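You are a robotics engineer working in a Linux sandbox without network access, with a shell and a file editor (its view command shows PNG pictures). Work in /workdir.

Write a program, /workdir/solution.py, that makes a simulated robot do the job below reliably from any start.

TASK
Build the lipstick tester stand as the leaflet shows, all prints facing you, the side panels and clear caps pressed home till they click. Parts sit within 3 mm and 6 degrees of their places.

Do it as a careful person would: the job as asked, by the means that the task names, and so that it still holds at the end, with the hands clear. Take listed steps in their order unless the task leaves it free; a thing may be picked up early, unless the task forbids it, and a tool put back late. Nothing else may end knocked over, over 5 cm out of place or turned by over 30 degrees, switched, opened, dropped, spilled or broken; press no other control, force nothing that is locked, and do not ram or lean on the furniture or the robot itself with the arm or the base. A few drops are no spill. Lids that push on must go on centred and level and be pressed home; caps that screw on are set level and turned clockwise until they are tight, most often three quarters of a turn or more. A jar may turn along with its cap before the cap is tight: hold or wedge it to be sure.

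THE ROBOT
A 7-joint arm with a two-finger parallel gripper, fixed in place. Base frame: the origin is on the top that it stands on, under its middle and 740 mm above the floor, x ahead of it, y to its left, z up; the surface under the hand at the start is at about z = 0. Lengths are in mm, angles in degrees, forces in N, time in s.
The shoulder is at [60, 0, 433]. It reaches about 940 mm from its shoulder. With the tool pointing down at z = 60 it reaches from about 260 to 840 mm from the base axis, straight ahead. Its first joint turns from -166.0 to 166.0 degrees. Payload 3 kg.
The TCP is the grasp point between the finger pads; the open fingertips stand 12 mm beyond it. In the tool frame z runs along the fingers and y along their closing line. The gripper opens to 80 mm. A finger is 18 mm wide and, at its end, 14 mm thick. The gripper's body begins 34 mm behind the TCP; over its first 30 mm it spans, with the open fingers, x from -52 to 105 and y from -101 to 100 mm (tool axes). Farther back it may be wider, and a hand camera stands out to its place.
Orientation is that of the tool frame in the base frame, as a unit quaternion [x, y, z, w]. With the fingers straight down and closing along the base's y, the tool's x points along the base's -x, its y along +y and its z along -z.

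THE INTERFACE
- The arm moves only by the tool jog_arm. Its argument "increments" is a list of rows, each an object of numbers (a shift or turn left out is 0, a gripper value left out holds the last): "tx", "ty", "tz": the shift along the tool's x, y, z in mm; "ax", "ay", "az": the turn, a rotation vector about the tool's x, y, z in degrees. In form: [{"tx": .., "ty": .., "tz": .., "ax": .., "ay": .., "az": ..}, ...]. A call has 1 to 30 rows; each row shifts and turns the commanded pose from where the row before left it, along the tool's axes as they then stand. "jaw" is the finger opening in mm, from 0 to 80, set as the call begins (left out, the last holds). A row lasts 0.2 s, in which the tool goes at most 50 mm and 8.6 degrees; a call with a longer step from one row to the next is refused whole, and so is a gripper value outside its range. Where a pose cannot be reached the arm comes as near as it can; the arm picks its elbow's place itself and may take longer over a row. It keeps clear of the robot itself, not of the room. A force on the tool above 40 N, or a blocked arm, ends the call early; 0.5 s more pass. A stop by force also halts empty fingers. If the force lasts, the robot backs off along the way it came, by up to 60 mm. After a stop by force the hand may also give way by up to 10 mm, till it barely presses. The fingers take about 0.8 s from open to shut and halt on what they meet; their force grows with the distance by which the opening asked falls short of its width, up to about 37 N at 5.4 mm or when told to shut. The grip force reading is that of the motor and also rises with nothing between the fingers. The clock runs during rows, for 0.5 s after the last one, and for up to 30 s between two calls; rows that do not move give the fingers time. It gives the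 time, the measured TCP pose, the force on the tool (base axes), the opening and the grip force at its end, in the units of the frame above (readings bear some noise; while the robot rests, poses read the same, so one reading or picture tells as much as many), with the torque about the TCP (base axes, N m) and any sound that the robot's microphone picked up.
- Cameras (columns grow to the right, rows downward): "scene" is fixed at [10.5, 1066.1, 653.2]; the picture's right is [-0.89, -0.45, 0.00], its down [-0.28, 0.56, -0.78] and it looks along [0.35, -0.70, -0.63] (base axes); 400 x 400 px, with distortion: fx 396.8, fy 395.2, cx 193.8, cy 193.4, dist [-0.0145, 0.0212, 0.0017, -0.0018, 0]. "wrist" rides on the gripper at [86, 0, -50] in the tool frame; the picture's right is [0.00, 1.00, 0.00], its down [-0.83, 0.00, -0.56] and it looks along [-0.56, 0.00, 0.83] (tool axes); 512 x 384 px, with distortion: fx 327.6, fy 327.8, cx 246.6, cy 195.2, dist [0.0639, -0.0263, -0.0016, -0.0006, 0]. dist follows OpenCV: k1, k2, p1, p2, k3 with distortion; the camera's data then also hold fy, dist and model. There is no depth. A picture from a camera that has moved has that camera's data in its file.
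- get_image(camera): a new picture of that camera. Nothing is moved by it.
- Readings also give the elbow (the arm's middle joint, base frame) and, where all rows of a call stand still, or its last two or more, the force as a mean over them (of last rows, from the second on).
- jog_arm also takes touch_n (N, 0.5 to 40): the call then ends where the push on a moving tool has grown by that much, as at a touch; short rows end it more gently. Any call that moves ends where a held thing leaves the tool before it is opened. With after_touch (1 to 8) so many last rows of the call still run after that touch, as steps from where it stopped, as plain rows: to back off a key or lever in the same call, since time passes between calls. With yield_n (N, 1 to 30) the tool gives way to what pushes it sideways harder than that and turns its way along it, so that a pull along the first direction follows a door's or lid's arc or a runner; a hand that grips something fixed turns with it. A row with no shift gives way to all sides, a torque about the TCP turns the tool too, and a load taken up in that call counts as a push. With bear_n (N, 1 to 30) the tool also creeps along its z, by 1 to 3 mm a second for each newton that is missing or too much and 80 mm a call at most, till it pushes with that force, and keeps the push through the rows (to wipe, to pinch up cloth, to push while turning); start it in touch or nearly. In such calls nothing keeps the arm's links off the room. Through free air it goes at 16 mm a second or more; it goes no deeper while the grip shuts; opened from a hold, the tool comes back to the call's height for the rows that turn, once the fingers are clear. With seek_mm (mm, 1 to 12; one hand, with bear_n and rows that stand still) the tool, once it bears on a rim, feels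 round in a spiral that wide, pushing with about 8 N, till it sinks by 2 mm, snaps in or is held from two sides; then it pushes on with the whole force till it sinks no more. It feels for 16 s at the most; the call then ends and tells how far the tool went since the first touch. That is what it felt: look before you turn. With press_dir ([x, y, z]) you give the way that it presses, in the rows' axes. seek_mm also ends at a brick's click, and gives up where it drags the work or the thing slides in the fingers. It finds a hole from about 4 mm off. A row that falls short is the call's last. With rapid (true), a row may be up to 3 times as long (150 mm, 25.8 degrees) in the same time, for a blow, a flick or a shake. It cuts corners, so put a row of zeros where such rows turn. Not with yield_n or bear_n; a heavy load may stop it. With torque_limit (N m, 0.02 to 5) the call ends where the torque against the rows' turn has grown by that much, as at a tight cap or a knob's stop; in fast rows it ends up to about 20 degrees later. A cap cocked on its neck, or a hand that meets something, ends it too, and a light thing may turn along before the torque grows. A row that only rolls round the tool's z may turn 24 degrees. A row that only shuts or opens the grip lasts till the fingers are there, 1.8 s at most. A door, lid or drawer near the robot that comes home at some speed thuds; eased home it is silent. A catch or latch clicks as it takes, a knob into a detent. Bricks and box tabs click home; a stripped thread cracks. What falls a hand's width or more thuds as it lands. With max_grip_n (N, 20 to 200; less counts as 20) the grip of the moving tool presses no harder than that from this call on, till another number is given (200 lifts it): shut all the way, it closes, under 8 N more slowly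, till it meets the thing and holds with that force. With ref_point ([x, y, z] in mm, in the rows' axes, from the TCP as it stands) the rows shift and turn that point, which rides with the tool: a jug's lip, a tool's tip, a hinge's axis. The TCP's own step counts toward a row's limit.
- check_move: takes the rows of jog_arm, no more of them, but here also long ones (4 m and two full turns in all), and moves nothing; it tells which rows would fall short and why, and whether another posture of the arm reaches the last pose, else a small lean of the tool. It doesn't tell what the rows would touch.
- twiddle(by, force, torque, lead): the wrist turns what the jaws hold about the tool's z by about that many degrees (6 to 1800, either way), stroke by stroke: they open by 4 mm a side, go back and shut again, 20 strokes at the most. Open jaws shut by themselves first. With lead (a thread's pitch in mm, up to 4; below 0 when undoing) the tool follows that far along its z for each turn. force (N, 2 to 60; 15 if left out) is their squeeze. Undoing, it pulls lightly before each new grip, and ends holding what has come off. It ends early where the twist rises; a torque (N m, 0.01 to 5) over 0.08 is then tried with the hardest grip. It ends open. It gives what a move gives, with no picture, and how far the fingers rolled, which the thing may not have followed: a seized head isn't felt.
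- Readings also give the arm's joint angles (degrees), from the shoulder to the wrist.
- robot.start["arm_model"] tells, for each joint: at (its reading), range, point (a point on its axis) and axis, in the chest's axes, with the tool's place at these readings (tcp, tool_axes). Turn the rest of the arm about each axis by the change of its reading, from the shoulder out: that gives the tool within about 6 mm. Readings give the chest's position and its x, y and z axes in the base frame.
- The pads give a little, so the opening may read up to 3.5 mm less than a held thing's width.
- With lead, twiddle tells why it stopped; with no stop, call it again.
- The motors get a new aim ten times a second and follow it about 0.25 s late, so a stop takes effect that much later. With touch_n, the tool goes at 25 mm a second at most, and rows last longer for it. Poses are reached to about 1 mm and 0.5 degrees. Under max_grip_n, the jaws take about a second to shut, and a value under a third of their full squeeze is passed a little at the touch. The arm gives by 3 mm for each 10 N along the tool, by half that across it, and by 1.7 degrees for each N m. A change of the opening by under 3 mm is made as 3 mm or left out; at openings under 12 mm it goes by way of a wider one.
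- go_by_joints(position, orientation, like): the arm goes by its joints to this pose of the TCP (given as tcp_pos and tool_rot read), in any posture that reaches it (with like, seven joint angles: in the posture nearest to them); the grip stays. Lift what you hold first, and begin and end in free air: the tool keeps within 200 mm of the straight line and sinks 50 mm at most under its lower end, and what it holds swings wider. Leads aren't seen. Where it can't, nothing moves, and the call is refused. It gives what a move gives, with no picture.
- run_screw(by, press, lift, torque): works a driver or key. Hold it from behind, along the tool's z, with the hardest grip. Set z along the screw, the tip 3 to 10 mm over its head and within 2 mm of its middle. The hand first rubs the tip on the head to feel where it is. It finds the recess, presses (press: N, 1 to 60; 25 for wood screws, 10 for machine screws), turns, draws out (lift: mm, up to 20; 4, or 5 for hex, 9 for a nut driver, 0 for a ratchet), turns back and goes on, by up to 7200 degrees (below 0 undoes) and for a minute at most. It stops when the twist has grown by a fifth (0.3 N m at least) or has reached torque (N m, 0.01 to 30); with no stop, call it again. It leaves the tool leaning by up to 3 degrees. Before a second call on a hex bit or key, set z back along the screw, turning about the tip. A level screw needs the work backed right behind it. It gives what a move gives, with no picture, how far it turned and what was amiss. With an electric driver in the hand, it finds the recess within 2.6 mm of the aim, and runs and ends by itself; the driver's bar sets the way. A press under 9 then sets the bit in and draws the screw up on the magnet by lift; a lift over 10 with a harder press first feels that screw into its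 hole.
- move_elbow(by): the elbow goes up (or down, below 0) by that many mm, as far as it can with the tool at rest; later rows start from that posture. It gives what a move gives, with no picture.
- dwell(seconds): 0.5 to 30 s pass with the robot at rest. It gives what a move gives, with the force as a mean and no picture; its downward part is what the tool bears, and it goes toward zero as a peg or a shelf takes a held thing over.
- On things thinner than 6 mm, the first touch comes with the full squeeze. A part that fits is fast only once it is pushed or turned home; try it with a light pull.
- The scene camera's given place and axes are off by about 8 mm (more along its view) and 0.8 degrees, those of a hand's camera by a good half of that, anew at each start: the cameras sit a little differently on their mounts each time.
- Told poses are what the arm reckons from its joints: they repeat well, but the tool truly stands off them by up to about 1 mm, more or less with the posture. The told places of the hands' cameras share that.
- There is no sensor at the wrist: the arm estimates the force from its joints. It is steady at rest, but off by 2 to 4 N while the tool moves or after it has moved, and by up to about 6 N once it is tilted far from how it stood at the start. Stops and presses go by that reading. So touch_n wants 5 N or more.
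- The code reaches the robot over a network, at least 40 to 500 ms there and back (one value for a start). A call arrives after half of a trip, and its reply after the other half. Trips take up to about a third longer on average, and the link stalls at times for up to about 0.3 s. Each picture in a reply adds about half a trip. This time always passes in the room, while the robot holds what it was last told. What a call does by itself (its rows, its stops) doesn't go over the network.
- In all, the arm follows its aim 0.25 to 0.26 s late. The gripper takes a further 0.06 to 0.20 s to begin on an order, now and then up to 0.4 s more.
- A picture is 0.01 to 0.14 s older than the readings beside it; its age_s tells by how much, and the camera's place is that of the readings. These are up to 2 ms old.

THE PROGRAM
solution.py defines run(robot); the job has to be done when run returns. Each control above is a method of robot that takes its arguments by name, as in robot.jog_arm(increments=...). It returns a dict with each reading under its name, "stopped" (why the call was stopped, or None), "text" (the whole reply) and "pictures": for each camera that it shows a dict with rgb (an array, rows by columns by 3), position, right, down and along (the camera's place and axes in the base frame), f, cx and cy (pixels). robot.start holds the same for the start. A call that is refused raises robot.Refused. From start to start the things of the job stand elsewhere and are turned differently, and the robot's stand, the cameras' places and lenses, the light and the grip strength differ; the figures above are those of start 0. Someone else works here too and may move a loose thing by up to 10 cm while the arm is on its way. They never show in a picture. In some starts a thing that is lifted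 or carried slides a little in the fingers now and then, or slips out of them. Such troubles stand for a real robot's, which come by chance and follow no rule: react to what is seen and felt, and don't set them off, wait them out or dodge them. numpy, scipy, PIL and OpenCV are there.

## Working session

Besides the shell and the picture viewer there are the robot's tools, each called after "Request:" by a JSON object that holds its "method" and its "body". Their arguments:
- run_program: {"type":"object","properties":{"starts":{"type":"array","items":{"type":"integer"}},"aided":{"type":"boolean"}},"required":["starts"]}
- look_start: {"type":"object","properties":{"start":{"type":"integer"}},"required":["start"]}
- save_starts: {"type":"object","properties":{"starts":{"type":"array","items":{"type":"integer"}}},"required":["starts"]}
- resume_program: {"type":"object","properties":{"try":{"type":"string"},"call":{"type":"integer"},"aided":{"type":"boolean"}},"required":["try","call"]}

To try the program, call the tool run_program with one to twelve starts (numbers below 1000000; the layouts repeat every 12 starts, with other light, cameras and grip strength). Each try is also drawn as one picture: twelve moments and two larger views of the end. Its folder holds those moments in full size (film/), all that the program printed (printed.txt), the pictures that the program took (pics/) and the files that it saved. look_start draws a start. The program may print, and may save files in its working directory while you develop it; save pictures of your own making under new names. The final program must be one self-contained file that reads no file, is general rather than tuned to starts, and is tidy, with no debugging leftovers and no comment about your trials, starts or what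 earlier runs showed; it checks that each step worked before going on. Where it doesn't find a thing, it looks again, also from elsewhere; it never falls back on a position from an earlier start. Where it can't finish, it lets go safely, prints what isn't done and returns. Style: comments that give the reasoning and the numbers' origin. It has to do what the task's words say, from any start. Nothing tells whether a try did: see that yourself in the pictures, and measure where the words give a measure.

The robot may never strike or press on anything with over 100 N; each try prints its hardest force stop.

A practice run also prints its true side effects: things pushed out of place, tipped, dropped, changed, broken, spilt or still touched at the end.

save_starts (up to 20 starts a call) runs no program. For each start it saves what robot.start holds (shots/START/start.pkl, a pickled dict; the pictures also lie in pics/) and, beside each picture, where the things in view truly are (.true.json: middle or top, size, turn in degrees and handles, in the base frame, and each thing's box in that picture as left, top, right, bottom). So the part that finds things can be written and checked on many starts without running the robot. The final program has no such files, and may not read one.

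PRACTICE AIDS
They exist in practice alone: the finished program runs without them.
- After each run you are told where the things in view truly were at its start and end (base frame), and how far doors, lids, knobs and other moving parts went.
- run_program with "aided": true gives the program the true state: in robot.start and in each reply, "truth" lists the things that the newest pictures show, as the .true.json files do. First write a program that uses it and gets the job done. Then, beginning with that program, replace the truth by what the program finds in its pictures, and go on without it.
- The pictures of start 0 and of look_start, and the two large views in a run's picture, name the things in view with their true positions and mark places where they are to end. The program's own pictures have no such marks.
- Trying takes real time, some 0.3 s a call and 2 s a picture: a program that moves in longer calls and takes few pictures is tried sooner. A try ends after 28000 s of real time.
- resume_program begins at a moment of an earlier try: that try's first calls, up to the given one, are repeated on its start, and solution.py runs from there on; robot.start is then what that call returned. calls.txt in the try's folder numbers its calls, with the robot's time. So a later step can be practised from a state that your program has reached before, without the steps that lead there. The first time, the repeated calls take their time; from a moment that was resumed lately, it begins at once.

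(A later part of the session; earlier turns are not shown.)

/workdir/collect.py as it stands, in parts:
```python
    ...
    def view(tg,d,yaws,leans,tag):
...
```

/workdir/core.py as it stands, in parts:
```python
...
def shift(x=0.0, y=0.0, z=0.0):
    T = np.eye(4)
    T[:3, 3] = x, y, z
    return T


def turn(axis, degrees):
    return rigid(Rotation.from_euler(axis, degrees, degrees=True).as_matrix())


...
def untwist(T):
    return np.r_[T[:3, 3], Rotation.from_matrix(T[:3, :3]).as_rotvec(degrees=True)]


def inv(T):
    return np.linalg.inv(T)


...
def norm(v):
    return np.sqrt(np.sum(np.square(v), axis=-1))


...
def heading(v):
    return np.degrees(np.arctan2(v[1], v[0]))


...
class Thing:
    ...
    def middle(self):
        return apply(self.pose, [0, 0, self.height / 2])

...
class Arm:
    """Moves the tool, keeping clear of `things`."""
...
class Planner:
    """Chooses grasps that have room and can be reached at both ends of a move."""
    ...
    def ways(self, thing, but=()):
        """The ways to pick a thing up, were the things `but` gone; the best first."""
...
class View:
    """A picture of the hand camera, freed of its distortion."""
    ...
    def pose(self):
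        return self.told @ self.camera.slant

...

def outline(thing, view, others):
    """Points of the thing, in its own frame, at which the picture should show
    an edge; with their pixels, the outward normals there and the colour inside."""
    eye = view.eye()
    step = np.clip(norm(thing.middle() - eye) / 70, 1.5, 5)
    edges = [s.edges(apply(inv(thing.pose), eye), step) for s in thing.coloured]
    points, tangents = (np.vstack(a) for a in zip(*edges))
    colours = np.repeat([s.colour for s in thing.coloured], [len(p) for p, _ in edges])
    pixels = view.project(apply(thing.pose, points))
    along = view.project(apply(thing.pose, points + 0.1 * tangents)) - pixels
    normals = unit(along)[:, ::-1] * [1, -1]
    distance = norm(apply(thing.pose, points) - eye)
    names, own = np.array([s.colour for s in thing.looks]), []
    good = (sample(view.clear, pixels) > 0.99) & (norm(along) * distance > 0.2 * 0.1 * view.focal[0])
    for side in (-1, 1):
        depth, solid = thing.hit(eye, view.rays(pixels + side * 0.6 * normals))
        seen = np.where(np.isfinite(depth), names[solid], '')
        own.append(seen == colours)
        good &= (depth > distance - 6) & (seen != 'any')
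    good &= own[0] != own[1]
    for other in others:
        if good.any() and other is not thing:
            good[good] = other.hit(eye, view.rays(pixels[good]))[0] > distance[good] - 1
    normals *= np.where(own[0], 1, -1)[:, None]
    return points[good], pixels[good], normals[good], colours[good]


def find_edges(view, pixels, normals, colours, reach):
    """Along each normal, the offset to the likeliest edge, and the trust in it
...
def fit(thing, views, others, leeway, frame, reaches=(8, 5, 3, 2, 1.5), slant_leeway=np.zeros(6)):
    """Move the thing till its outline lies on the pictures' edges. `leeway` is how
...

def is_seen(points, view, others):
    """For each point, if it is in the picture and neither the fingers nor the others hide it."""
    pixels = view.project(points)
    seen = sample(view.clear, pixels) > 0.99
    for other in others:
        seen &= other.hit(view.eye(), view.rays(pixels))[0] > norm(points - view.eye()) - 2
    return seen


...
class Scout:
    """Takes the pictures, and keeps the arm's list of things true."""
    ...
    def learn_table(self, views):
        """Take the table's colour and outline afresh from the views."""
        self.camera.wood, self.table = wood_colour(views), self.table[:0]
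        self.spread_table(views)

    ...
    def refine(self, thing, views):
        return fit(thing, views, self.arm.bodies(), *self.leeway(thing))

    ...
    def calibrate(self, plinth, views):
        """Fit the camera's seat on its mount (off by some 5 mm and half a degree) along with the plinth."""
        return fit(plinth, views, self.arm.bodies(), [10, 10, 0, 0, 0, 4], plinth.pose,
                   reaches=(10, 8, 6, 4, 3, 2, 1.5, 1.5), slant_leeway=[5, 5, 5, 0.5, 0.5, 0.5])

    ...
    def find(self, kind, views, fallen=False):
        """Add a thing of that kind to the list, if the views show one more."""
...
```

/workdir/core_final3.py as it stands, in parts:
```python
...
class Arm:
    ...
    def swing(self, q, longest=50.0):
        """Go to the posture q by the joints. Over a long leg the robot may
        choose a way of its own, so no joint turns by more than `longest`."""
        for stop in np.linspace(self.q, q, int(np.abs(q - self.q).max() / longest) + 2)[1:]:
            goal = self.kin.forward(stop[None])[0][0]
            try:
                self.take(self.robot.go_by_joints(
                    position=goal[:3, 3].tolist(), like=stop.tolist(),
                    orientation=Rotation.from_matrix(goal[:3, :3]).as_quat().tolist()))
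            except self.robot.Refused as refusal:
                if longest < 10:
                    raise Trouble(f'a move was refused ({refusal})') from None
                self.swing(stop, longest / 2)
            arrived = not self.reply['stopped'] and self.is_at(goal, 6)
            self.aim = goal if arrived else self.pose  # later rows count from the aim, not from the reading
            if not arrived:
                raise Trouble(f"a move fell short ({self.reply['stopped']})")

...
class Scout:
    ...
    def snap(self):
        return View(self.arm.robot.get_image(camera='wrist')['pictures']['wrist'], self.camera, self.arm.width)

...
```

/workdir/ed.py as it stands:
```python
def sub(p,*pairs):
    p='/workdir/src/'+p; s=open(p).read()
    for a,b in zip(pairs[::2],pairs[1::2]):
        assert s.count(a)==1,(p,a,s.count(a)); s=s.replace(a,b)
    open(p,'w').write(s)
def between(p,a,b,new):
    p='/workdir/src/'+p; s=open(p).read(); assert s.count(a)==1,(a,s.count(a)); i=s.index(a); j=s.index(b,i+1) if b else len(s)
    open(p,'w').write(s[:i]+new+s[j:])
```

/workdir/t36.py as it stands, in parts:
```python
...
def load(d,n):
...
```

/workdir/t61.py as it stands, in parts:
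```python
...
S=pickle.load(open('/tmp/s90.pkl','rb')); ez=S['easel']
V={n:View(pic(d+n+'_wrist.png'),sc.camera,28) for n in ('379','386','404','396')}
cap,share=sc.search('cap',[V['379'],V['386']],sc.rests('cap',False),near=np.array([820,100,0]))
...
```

View /workdir/runs/067_start121/film.png

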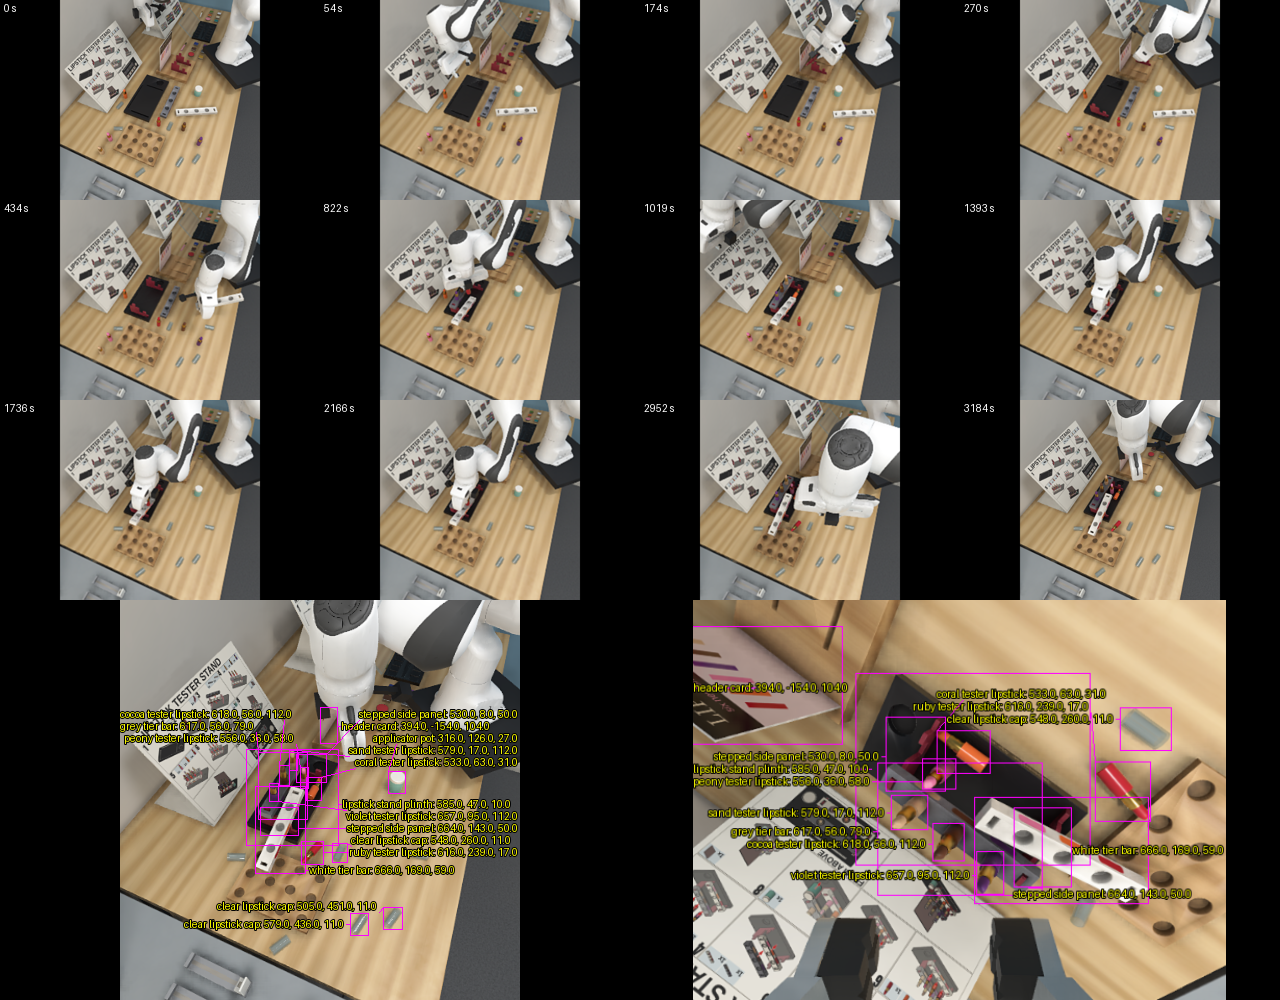

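View /workdir/runs/067_start116/film.png

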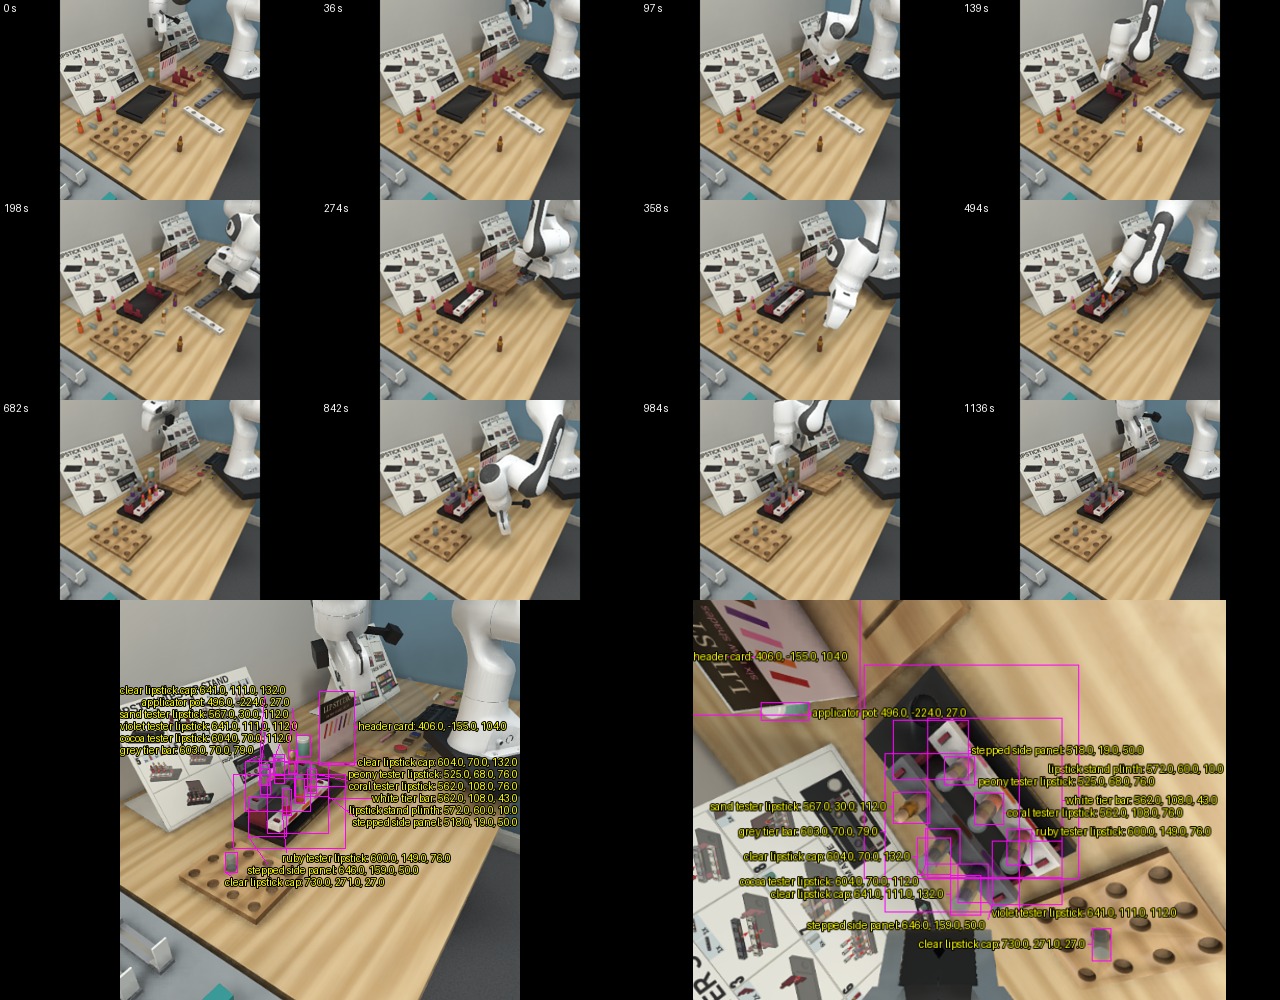

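```bash
cd /workdir && cat sol_tracer.py; cat tracer.py | head -70; cat replay.py | head -40; cat dev.py | head -60; ls runs/067_start121/pics | wc -l; head -c 600 runs/067_start121/printed.txt
```

```text
import sys; sys.path.insert(0,'/workdir')
from tracer import run
# development tracing of core's methods
import core,time,traceback,numpy as np,pickle,functools,sys
from core import *
import dev
D={'depth':0,'robot':None,'job':None,'t0':time.process_time()}
def ps(T):
    if abs(T[2,2])>0.9: return '(%.1f %.1f %.1f y%.1f%s)'%(*T[:3,3],heading(T[:,0]),'' if T[2,2]>0.9995 else ' t%.1f'%angle(T[:3,2],Z))
    return '(%.1f %.1f %.1f top>%.0f t%.0f)'%(*T[:3,3],heading(T[:,2]),angle(T[:3,2],Z))
def fmt(a):
    if isinstance(a,Thing): return a.kind+ps(a.pose)
    if isinstance(a,Seat): return 'seat:%s(%.0f,%.0f)'%(a.kind,*a.pose[:2,3])
    if isinstance(a,Grasp): return 'grasp(%.0f %.0f %.0f lean%.0f c%.1f)'%(*a.pose[:3,3],angle(a.pose[:3,2],-Z),a.cost)
    if isinstance(a,Way): return 'way(c%.1f %s yaw%.0f tilt%.0f %s o%.0f)'%(a.cost,fmt(a.grasp),heading(-a.stance.pose[:,0]),angle(a.stance.pose[:3,2],-Z),'slack%d'%a.grasp.slack if a.grasp.slack else '',a.stance.opening)
    if isinstance(a,Stance): return 'stance(c%.1f o%s)'%(a.cost,a.opening)
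    if isinstance(a,View): return 'V%d'%getattr(a,'n',-1)
    if isinstance(a,np.ndarray): return ps(a) if a.shape==(4,4) else (str(a.round(1).tolist()) if a.size<8 else 'arr')
    if isinstance(a,(list,tuple)): return '['+' '.join(fmt(x) for x in a[:6])+']'
    if isinstance(a,(float,np.floating)): return '%.2f'%a
    return str(a)[:40]
def say(*a):
    r=D['robot']; print('%4d %5.0f %4.0f'%(r.n,r.last['time'],time.process_time()-D['t0']),' '*D['depth']+' '.join(a),file=D['out'],flush=True)
def wrap(cls,name,enter=False):
    f=getattr(cls,name)
    @functools.wraps(f)
    def g(*a,**k):
        args=' '.join(fmt(x) for x in (a[1:] if isinstance(cls,type) else a[:2]))
        if enter: say('>',name,args); D['depth']+=1
        try: r=f(*a,**k)
        except Exception as e:
            if enter: D['depth']-=1
            say('!',name,type(e).__name__,str(e))
            if isinstance(e,ValueError) and not getattr(e,'told',0): e.told=1; traceback.print_exc(file=D['out']); print('VALUEERROR',e)
            raise
        if enter: D['depth']-=1
        else: say(name,args,'->',fmt(r),*( ['now',fmt(a[1])] if name in('refine','calibrate') else ['now',fmt(a[0])] if name=='fit' else []))
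        return r
    setattr(cls,name,g)
def install(robot,out):
    D['robot']=robot; D['out']=out
    if D.get('done'): return
    D['done']=1
    snap=Scout.snap
    def s(self):
        v=snap(self); v.n=D['robot'].n
        if D.get('states') is not None:
            pickle.dump((v.n,[(t.kind,t.pose) for t in self.arm.things if t is not self.arm.held],self.camera.slant,self.camera.wood,self.arm.width,(self.arm.held.kind,self.arm.pose@self.arm.hold) if self.arm.held else None,[(t.margin,t.sure,t.askew) for t in self.arm.things if t is not self.arm.held],self.table),D['states']); D['states'].flush()
        return v
    Scout.snap=s
    for n in 'survey find_plinth overview inspect check_stand find_again'.split(): wrap(Scout,n,True)
    for n in 'search calibrate refine'.split(): wrap(Scout,n)
    for n in 'mount pick insert press verify move_aside clear_back make_room set_down give_up_load feel_for_cap push_out'.split(): wrap(Job,n,True)
    for n in 'gauge_card feel_in stand_is_there is_barred'.split(): wrap(Job,n)
    wrap(Planner,'plan'); wrap(Planner,'push')
    for k,f in list(FACING.items()):
        def g(t,v,o,f=f):
            r=f(t,v,o); say('facing',fmt(t),fmt(v),fmt(float(r))); return r
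        FACING[k]=g
    fit0=core.fit
    def fit1(t,views,*a,**k):
        r=fit0(t,views,*a,**k)
        if sys._getframe(1).f_code.co_name in('verify',):
            j=D['job']; ref=j.arm.pose@j.arm.hold if j.arm.held is t else None
            say(' fit',fmt(t),fmt(r),*(['d',fmt(untwist(inv(ref)@t.pose))] if ref is not None else []))
        return r
    core.fit=fit1
    init=Job.__init__
    def i(self,r): init(self,r); D['job']=self
    Job.__init__=i
def run(robot):
    r=dev.Log(robot); D['states']=open('states.pkl','wb'); install(r,open('trace.txt','w'))
# replay a logged run offline
import sys,dev,tracer,core,traceback
class End(BaseException): pass
class Replay:
    class Refused(Exception): pass
    def __init__(s,d,stop=10**9):
        s.log=dev.readlog(d); s.start=s.log[0][3]; s.n=0; s.last=s.start; s.stop=stop
    def __getattr__(s,name):
        def call(**k):
            if s.n+1>=len(s.log) or s.n>=s.stop: raise End('log ends')
            e=s.log[s.n+1]
            if e[1]!=name: raise End('diverged at %d: %s vs %s'%(s.n+1,name,e[1]))
            s.n+=1
            if 'refused' in e[3]: raise s.Refused(e[3]['refused'])
            if 'tcp_pos' in e[3]: s.last=e[3]
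            return e[3]
        return call
def go(d,stop=10**9,out=sys.stdout):
    r=Replay(d,stop); tracer.install(r,out)
    try: core.run(r)
    except End as e: print(e)
    return tracer.D['job']
if __name__=='__main__': go(sys.argv[1],int(sys.argv[2]) if len(sys.argv)>2 else 10**9)
# development helpers: logging proxy and truth
import pickle,time,json
class Log:
    def __init__(s,robot,verbose=True):
        s._r=robot; s.start=robot.start; s.Refused=robot.Refused; s.n=0; s.verbose=verbose; s.last=robot.start; s.f=open('log.pkl','wb'); s.t0=time.time(); s.tag=''; s.err=open('refused.txt','w',buffering=1)
        pickle.dump((0,'start',{},robot.start,''),s.f)
    def __getattr__(s,name):
        def call(**k):
            try: r=getattr(s._r,name)(**k)
            except s.Refused as e:
                print('REFUSED',name,s.last['tcp_pos'],s.last['joint angles'],{a:[round(x,1) for x in b] for a,b in k.items() if a in('position','like')},e,file=s.err); s.n+=1; pickle.dump((s.n,name,k,{'refused':str(e)},s.tag),s.f); raise
            s.n+=1; pickle.dump((s.n,name,k,r,s.tag),s.f); s.f.flush()
            if 'tcp_pos' in r: s.last=r
            if 'leant' in r['text']: print('LEANT',s.n,[a for a in r if 'leant' in a])
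            if r.get('truth'): s.truth=r['truth']
            return r
        return call
def readlog(d):
    out=[]
    with open(d+'/log.pkl','rb') as f:
        while True:
            try: out.append(pickle.load(f))
            except Exception: return out
KIND={'lipstick stand plinth':'plinth','white tier bar':'white','grey tier bar':'grey','header card':'card','applicator pot':'pot','stepped side panel':'panel','clear lipstick cap':'cap','lipstick rack':'tray'}
def kind_of(t): return KIND.get(t['name'],t['name'].split()[0])
def truth_pose(t):
    from core import shift,turn
    c=t['centre']
    if t['tilt']<20: return shift(c[0],c[1],t['foot_top_z'][0])@turn('z',t['yaw'])
    return shift(*c)@turn('z',t['yaw'])@turn('y',t['tilt'])@shift(z=-t['size'][2]/2)
def start_truth(n):
    T={}
    for c in('scene','wrist'):
        for t in json.load(open(f'/workdir/shots/{n%12}/pics/000_{c}.true.json'))['things']: T[(t['name'],tuple(t['centre']))]=t
    return list(T.values())
690
Trying again: a move was refused (it found no way there; nothing moved).
Trying again: it does not go in.
Trying again: it does not go in.
Looking again: the coral is not where it should be.
Trying again: the coral is not to be seen.
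Looking again: the peony is not where it should be.
Trying again: it does not go in.
Trying again: the coral is not to be seen.
Looking again: the peony is not where it should be.
Trying again: it does not go in.
Trying again: the coral is not to be seen.
Looking again: the peony is not where it should be.
Trying again: it does not go in.
Trying again: the coral i
```

```bash
cd /workdir && grep -n "" runs/067_start121/calls.txt | sed -n '200,330p' | awk '{printf "%s %s %s; ", $1, $2, $4} END {print ""}' | sed 's/[0-9]*://g; s/jog_arm/j/g; s/go_by_joints/G/g; s/get_image/IMG/g'; ls runs/067_start121/pics | grep wrist.png | sed -n '1,80p' | tr '\n' ' ' | sed 's/_wrist.png//g'
```

```text
200 370.2 j; 201 390.0 j; 202 391.9 j; 203 392.8 j; 204 396.0 G; 205 396.9 j; 206 397.1 IMG; 207 399.6 G; 208 400.5 j; 209 405.4 j; 210 407.3 j; 211 409.8 j; 212 411.4 G; 213 412.9 G; 214 413.8 j; 215 414.0 IMG; 216 416.6 G; 217 418.1 G; 218 419.0 j; 219 424.0 j; 220 425.9 j; 221 430.3 j; 222 432.2 G; 223 434.2 G; 224 435.3 j; 225 438.9 j; 226 440.2 j; 227 441.5 j; 228 443.8 G; 229 445.4 G; 230 446.3 j; 231 446.5 IMG; 232 449.6 G; 233 451.3 G; 234 453.1 G; 235 454.0 j; 236 454.2 IMG; 237 456.0 j; 238 457.9 G; 239 459.5 G; 240 460.4 j; 241 460.6 IMG; 242 461.7 j; 243 464.2 j; 244 465.5 j; 245 466.6 j; 246 471.6 j; 247 473.6 G; 248 475.5 G; 249 476.4 j; 250 476.6 IMG; 251 480.7 j; 252 483.2 j; 253 485.1 j; 254 488.7 j; 255 490.2 G; 256 491.8 G; 257 492.7 j; 258 492.9 IMG; 259 496.9 G; 260 498.5 G; 261 499.6 j; 262 504.5 j; 263 506.5 j; 264 509.8 j; 265 511.4 G; 266 512.9 G; 267 513.8 j; 268 514.0 IMG; 269 516.9 j; 270 518.4 G; 271 520.0 G; 272 520.9 j; 273 526.0 j; 274 527.3 j; 275 528.6 j; 276 531.5 G; 277 532.5 j; 278 532.7 IMG; 279 535.2 G; 280 536.8 G; 281 537.7 j; 282 537.9 IMG; 283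 541.4 G; 284 543.3 G; 285 545.2 G; 286 546.1 j; 287 546.3 IMG; 288 547.7 j; 289 549.7 G; 290 551.4 G; 291 552.3 j; 292 552.5 IMG; 293 553.6 j; 294 556.1 j; 295 557.4 j; 296 558.5 j; 297 561.7 j; 298 563.2 G; 299 564.1 j; 300 564.3 IMG; 301 569.2 j; 302 570.5 j; 303 571.8 j; 304 574.5 G; 305 576.2 G; 306 577.1 j; 307 577.3 IMG; 308 579.4 G; 309 580.3 j; 310 580.5 IMG; 311 582.9 j; 312 584.4 j; 313 584.6 IMG; 314 585.7 j; 315 588.2 j; 316 589.5 j; 317 590.6 j; 318 594.5 j; 319 596.4 G; 320 598.3 G; 321 600.3 G; 322 602.2 G; 323 603.3 j; 324 603.5 IMG; 325 607.6 j; 326 608.9 j; 327 610.2 j; 328 611.9 j; 329 614.0 G; 330 614.9 j; 
000 003 007 010 013 016 019 022 026 029 035 040 045 048 053 059 064 085 091 1000 1002 1006 1008 100 1011 1014 1028 1032 1037 1040 1046 1055 1065 1080 1101 1105 1108 1111 1113 1115 1119 1122 1126 1128 1133 1136 1139 1152 1156 1160 1164 1173 1182 1193 1207 1231 1236 1238 1241 1246 1249 1253 1256 1259 1262 1265 1268 1270 1275 1289 1295 1303 1307 1310 1313 1318 1327 1337 133 1352 
```

```bash
cd /workdir && cat > sheet3.py <<'E'
import sys, glob, os
from PIL import Image, ImageDraw
d=sys.argv[1]; a,b=int(sys.argv[2]),int(sys.argv[3]); cols=int(sys.argv[4]); sc=float(sys.argv[5])
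fs=sorted([f for f in glob.glob(d+'/pics/*wrist.png') if a<=int(os.path.basename(f).split('_')[0])<=b], key=lambda f:int(os.path.basename(f).split('_')[0]))
ims=[]
for w in fs:
    im=Image.open(w).convert('RGB'); im=im.resize((int(im.width*sc),int(im.height*sc))); ImageDraw.Draw(im).text((5,5),os.path.basename(w),fill=(255,0,0))
    ims.append(im)
W,H=ims[0].size
rows=(len(ims)+cols-1)//cols
S=Image.new('RGB',(W*cols,H*rows))
for i,im in enumerate(ims): S.paste(im,((i%cols)*W,(i//cols)*H))
S.save(sys.argv[6] if len(sys.argv)>6 else '/tmp/sheet.png')
E
python3 sheet3.py runs/067_start121 130 300 5 0.6; grep -n "" runs/067_start121/calls.txt | sed -n '120,200p' | awk '{printf "%s %s %s; ", $1, $2, $4} END {print ""}' | sed 's/[0-9]*://g; s/jog_arm/j/g; s/go_by_joints/G/g; s/get_image/IMG/g'; grep -i refus runs/067_start121/calls.txt | head -3; cat runs/067_start121/pics/133_wrist.json | head -c 700
```

```text
120 225.8 j; 121 227.1 j; 122 228.2 j; 123 232.8 G; 124 234.3 G; 125 236.0 G; 126 237.8 G; 127 238.7 j; 128 238.8 IMG; 129 242.2 j; 130 244.7 j; 131 247.2 j; 132 249.4 j; 133 250.7 j; 134 251.6 j; 135 254.0 j; 136 255.9 G; 137 257.8 G; 138 258.7 j; 139 258.9 IMG; 140 261.2 G; 141 262.9 G; 142 263.8 j; 143 264.0 IMG; 144 270.0 j; 145 272.0 G; 146 274.1 G; 147 275.6 j; 148 275.8 IMG; 149 277.6 j; 150 283.2 j; 151 284.9 G; 152 286.6 G; 153 288.4 G; 154 290.6 G; 155 291.5 j; 156 291.7 IMG; 157 292.8 j; 158 295.3 j; 159 296.7 j; 160 297.8 j; 161 305.7 j; 162 307.6 G; 163 309.3 G; 164 311.0 G; 165 312.6 G; 166 314.3 G; 167 315.2 j; 168 315.4 IMG; 169 319.4 j; 170 321.9 j; 171 323.6 j; 172 324.9 j; 173 325.8 j; 174 327.6 j; 175 327.8 IMG; 176 329.8 G; 177 331.3 G; 178 332.2 j; 179 332.4 IMG; 180 336.2 G; 181 338.1 G; 182 339.9 G; 183 340.9 j; 184 341.0 IMG; 185 343.1 j; 186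 345.1 G; 187 347.0 G; 188 347.9 j; 189 348.1 IMG; 190 349.2 j; 191 351.7 j; 192 353.2 j; 193 354.3 j; 194 359.2 j; 195 361.2 G; 196 363.2 G; 197 364.2 j; 198 364.4 IMG; 199 367.7 j; 200 370.2 j; 
{"position": [425.2, 68.6, 221.9], "right": [-0.4149, -0.637, 0.6497], "down": [-0.8395, 0.5433, -0.0036], "along": [-0.3508, -0.547, -0.7602], "f": 327.6, "cx": 246.6, "cy": 195.2, "fy": 327.8, "dist": [0.0639, -0.0263, -0.0016, -0.0006, 0], "model": "radial", "age_s": 0.024}
```

View /tmp/sheet.png

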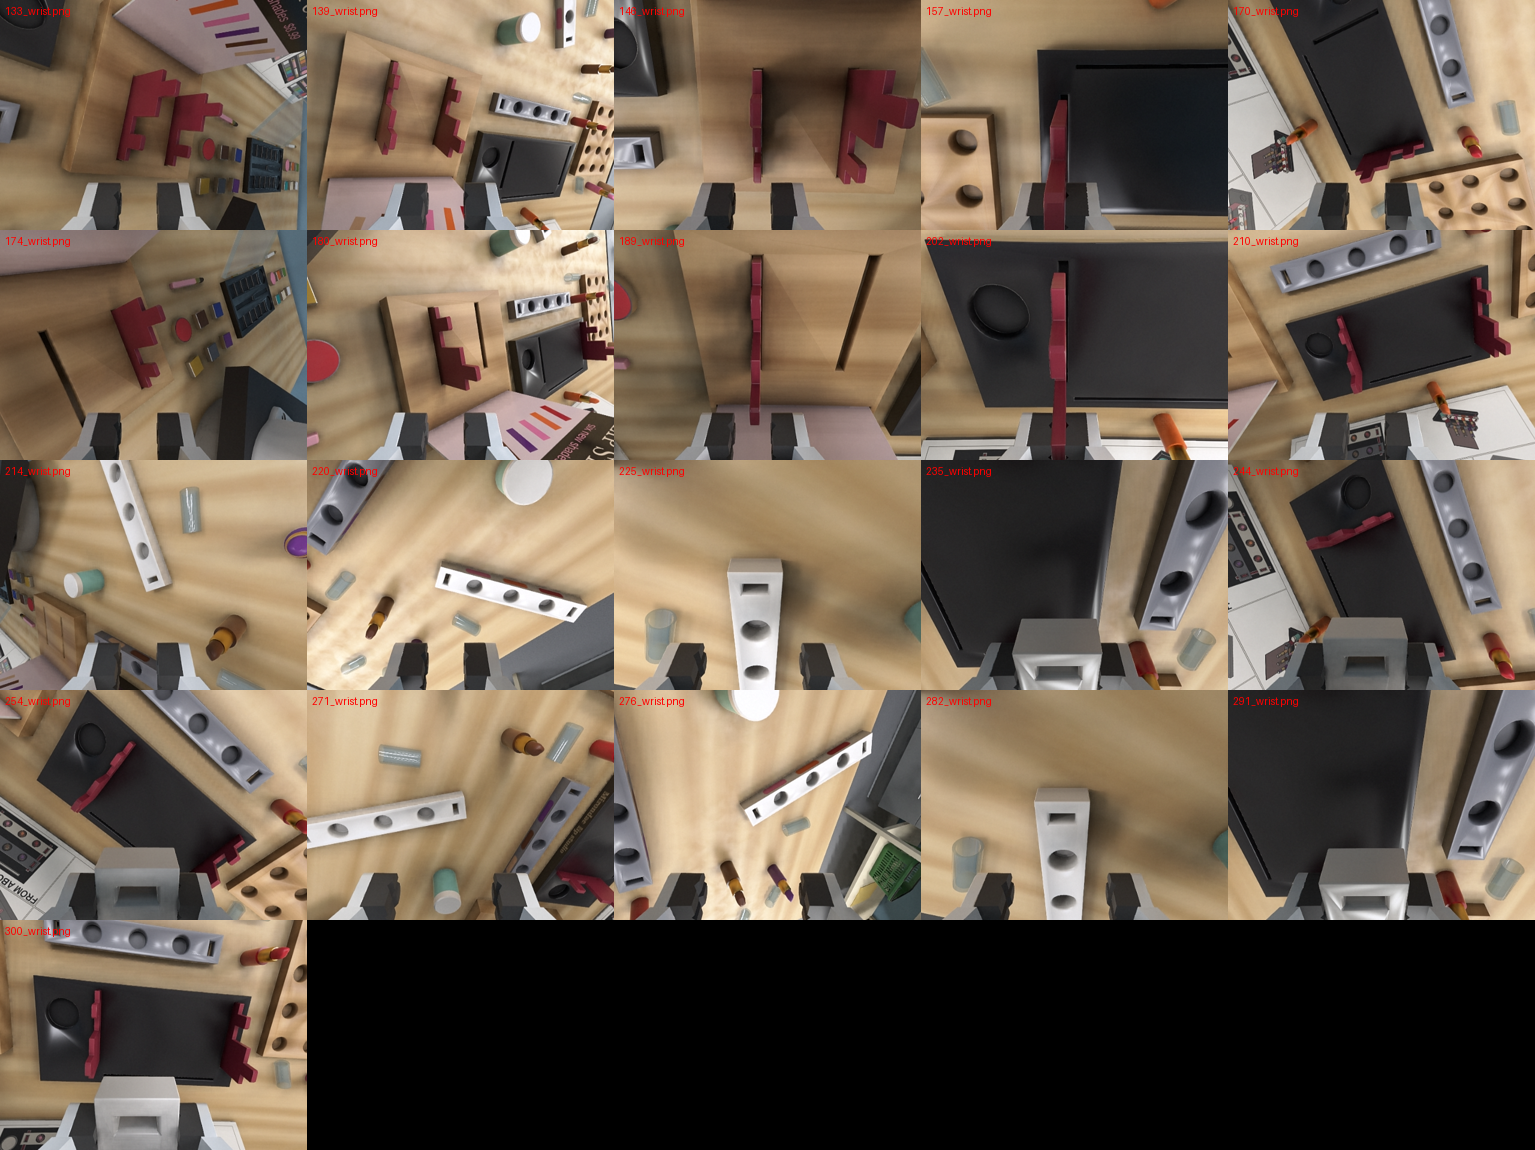

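```bash
cd /workdir && python3 sheet3.py runs/067_start116 660 760 5 0.6; python3 sheet3.py runs/067_start116 0 70 5 0.6 /tmp/sheetB.png
```

```text
(no output)
```

View /tmp/sheet.png

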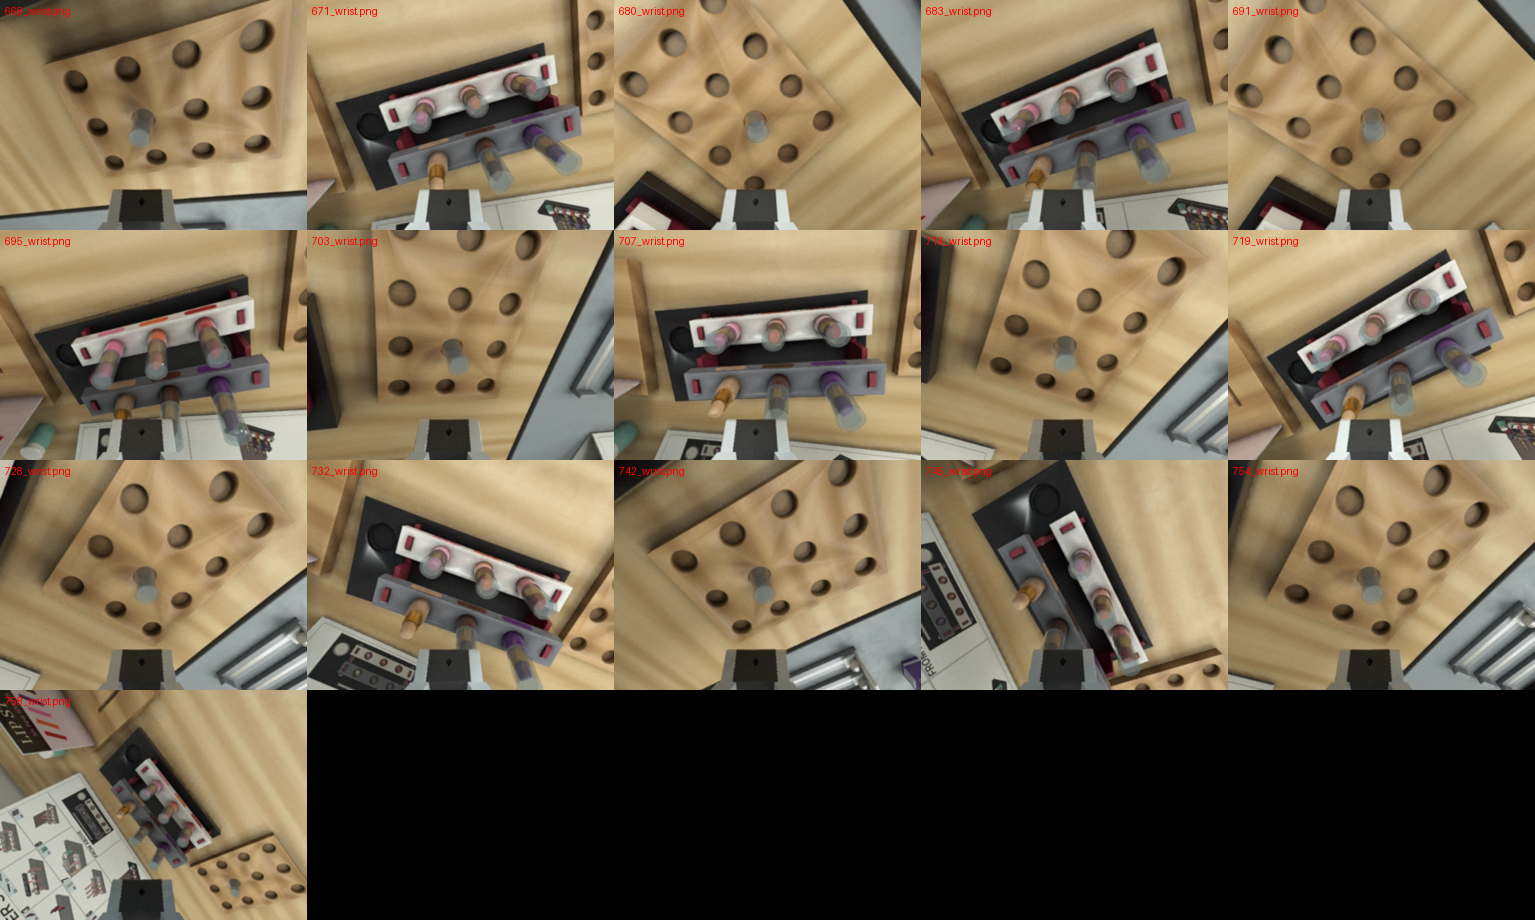

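View /tmp/sheetB.png

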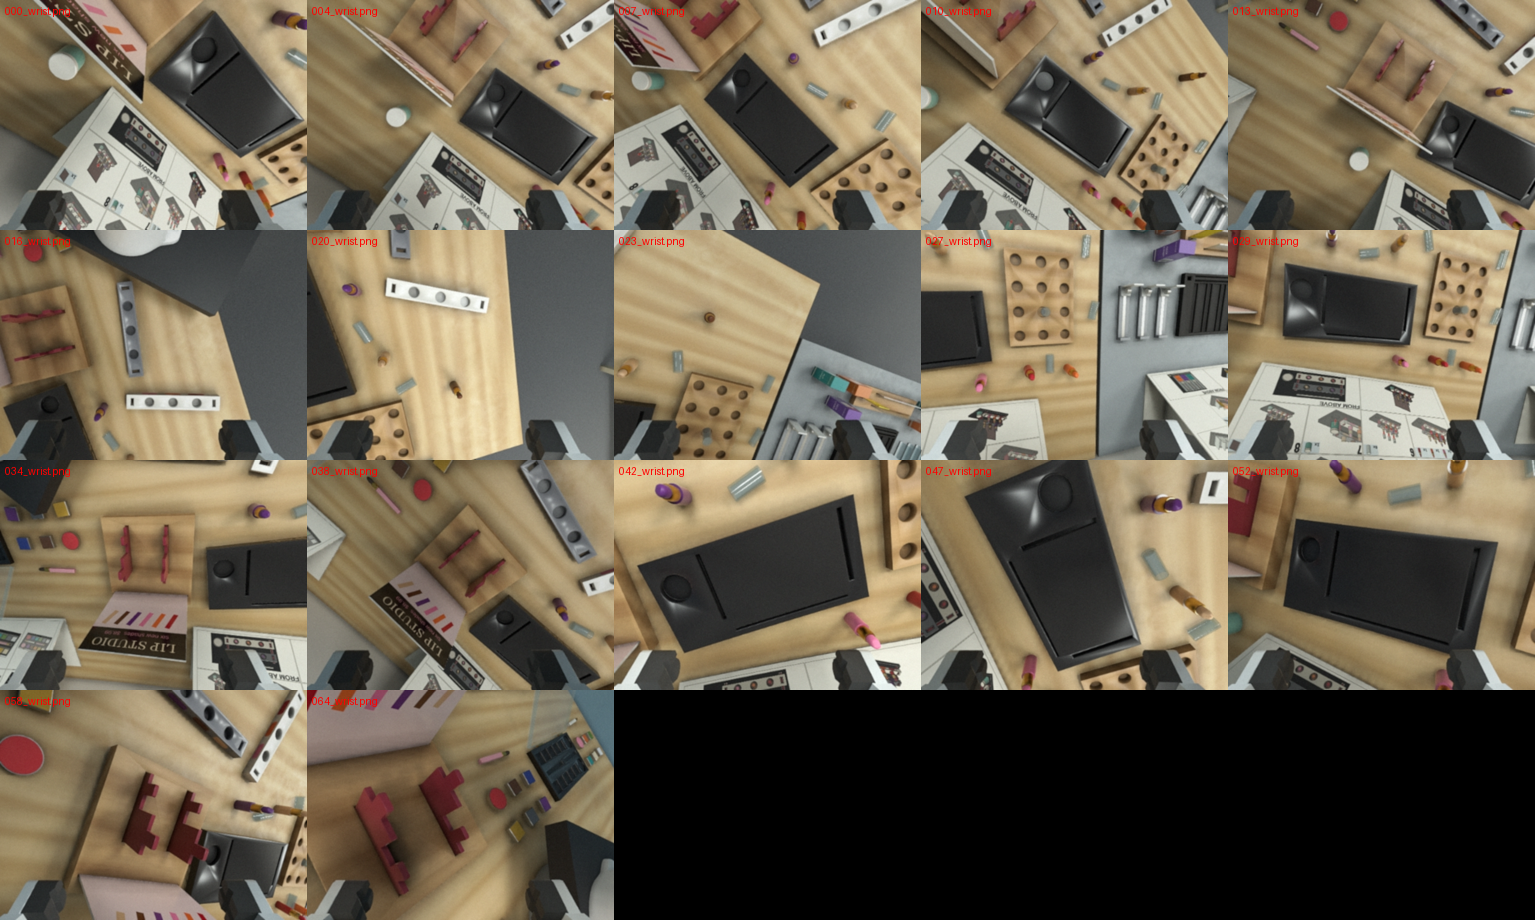

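```bash
cd /workdir && cat > fix1.py <<'E'
from ed import sub
sub('d_eyes.py',
'''def outline(thing, view, others):
    """Points of the thing, in its own frame, at which the picture should show
    an edge; with their pixels, the outward normals there and the colour inside."""
    eye = view.eye()
    step = np.clip(norm(thing.middle() - eye) / 70, 1.5, 5)
''','''def outline(thing, view, others, step=None):
    """Points of the thing, in its own frame, at which the picture should show
    an edge; with their pixels, the outward normals there and the colour inside."""
    eye = view.eye()
    step = step or np.clip(norm(thing.middle() - eye) / 70, 1.5, 5)
''',
'''def is_seen(points, view, others):''',
'''def outline_found(thing, views, others):
    """The length of the thing's outline that lies within about 2 pixels of an edge, over all the views."""
    outlines = [(view, *outline(thing, view, others, 3)[1:]) for view in views]
    edges = [find_edges(*one, 2) for one in outlines if len(one[1])]
    return 3 * sum(trust @ np.exp(-0.5 * (offsets / 2) ** 2) for offsets, trust in edges)


def measure(thing, views, others, leeway, frame):
    """Fit a thing. A bar that was moved along itself still fits by its long edges and some of
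    its holes, so it is also tried all along that line, and moved if clearly more of it is found."""
    share = fit(thing, views, others, leeway, frame)
    if thing.kind not in ('white', 'grey'):
        return share
    poses = [thing.pose @ shift(x) for x in (0, *range(-120, -11, 6), *range(12, 121, 6))]
    rest = [other for other in others if other is not thing]
    lengths = np.array([outline_found(Thing(thing.kind, pose), views, rest) for pose in poses])
    if lengths.max() < 1.1 * lengths[0] + 10:
        return share
    thing.pose = poses[lengths.argmax()]
    return fit(thing, views, others, leeway, thing.pose @ inv(poses[0]) @ frame)


def is_seen(points, view, others):''')
E
PYTHONPATH=. python3 fix1.py && sh build.sh && ls -d runs/*/states.pkl | tail -30 | tr '\n' ' '; cat build.sh; cat > t80.py <<'E'
import pickle,json,glob,os,sys
from PIL import Image
from core import *
def pic(d,n):
    p=json.load(open(f'{d}/pics/{n:03d}_wrist.json')); p['rgb']=np.array(Image.open(f'{d}/pics/{n:03d}_wrist.png').convert('RGB')); return p
class R: pass
def setup(d,lay,plinth,nums,ncal):
    r=R(); r.start=pickle.load(open(f'shots/{lay}/start.pkl','rb'))
    arm=Arm(r); sc=Scout(arm)
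    views=[View(pic(d,n),sc.camera,80) for n in nums]
    sc.learn_table(views); sc.plinth=Thing('plinth',plinth); arm.things.append(sc.plinth)
    print('cal',sc.calibrate(sc.plinth,views),untwist(sc.camera.slant).round(1))
    return arm,sc,views
if __name__=='__main__':
    d='runs/067_start116'
    arm,sc,views=setup(d,8,shift(574,61)@turn('z',-132),[4,7,10,13,16,20,23,27,29,34,38,42,47,52],3)
    tray=sc.find('tray',views); print('tray',tray.pose[:3,3],heading(tray.pose[:,0]))
    pl=Planner(arm,sc)
    for z in (0,5):
        cap=Thing('cap',shift(730,271,z)); print(z,sc.refine(cap,views),cap.pose[:3,3].round(1),[round(w.cost,1) for w in pl.ways(cap)[:4]])
    for k in range(6):
        c=sc.find('cap',views); print(c and c.pose[:3,3].round(1), c and c.pose[2,2].round(1))
E
python3 t80.py
```

```text
runs/053_start350/states.pkl runs/053_start392/states.pkl runs/053_start65/states.pkl runs/053_start70/states.pkl runs/054_start205/states.pkl runs/054_start286/states.pkl runs/054_start304/states.pkl runs/054_start306/states.pkl runs/054_start349/states.pkl runs/054_start397/states.pkl runs/055_start72/states.pkl runs/055_start73/states.pkl runs/055_start74/states.pkl runs/055_start75/states.pkl runs/055_start76/states.pkl runs/055_start77/states.pkl runs/055_start78/states.pkl runs/055_start79/states.pkl runs/058_start90/states.pkl runs/058_start98/states.pkl runs/062_start101/states.pkl runs/062_start103/states.pkl runs/062_start104/states.pkl runs/062_start98/states.pkl runs/063_start100/states.pkl runs/063_start101/states.pkl runs/064_start101/states.pkl runs/064_start105/states.pkl runs/065_start101/states.pkl runs/065_start105/states.pkl cd /workdir; cat src/*.py > core.py
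cal 0.5859313907668698 [ 2.9 -4.7 -2.4  0.1  0.1 -0. ]
tray [7.10755725e+02 2.89249137e+02 2.66453526e-14] 135.0774245689962
0 0.3893247868370494 [730.8 271.3   0. ] []
5 0.4542745733385693 [729.6 270.7   5. ] [np.float64(5.5), np.float64(7.7), np.float64(7.7), np.float64(9.8)]
[508.  180.4  10.3] 0.0
[572.3 287.9  10.3] 0.0
[808.2 383.5  10.4] 0.0
[689.3 466.1  10.3] 0.0
[ 642.3 -255.4   10.4] 0.0
[841.  179.2  10.4] 0.0
```

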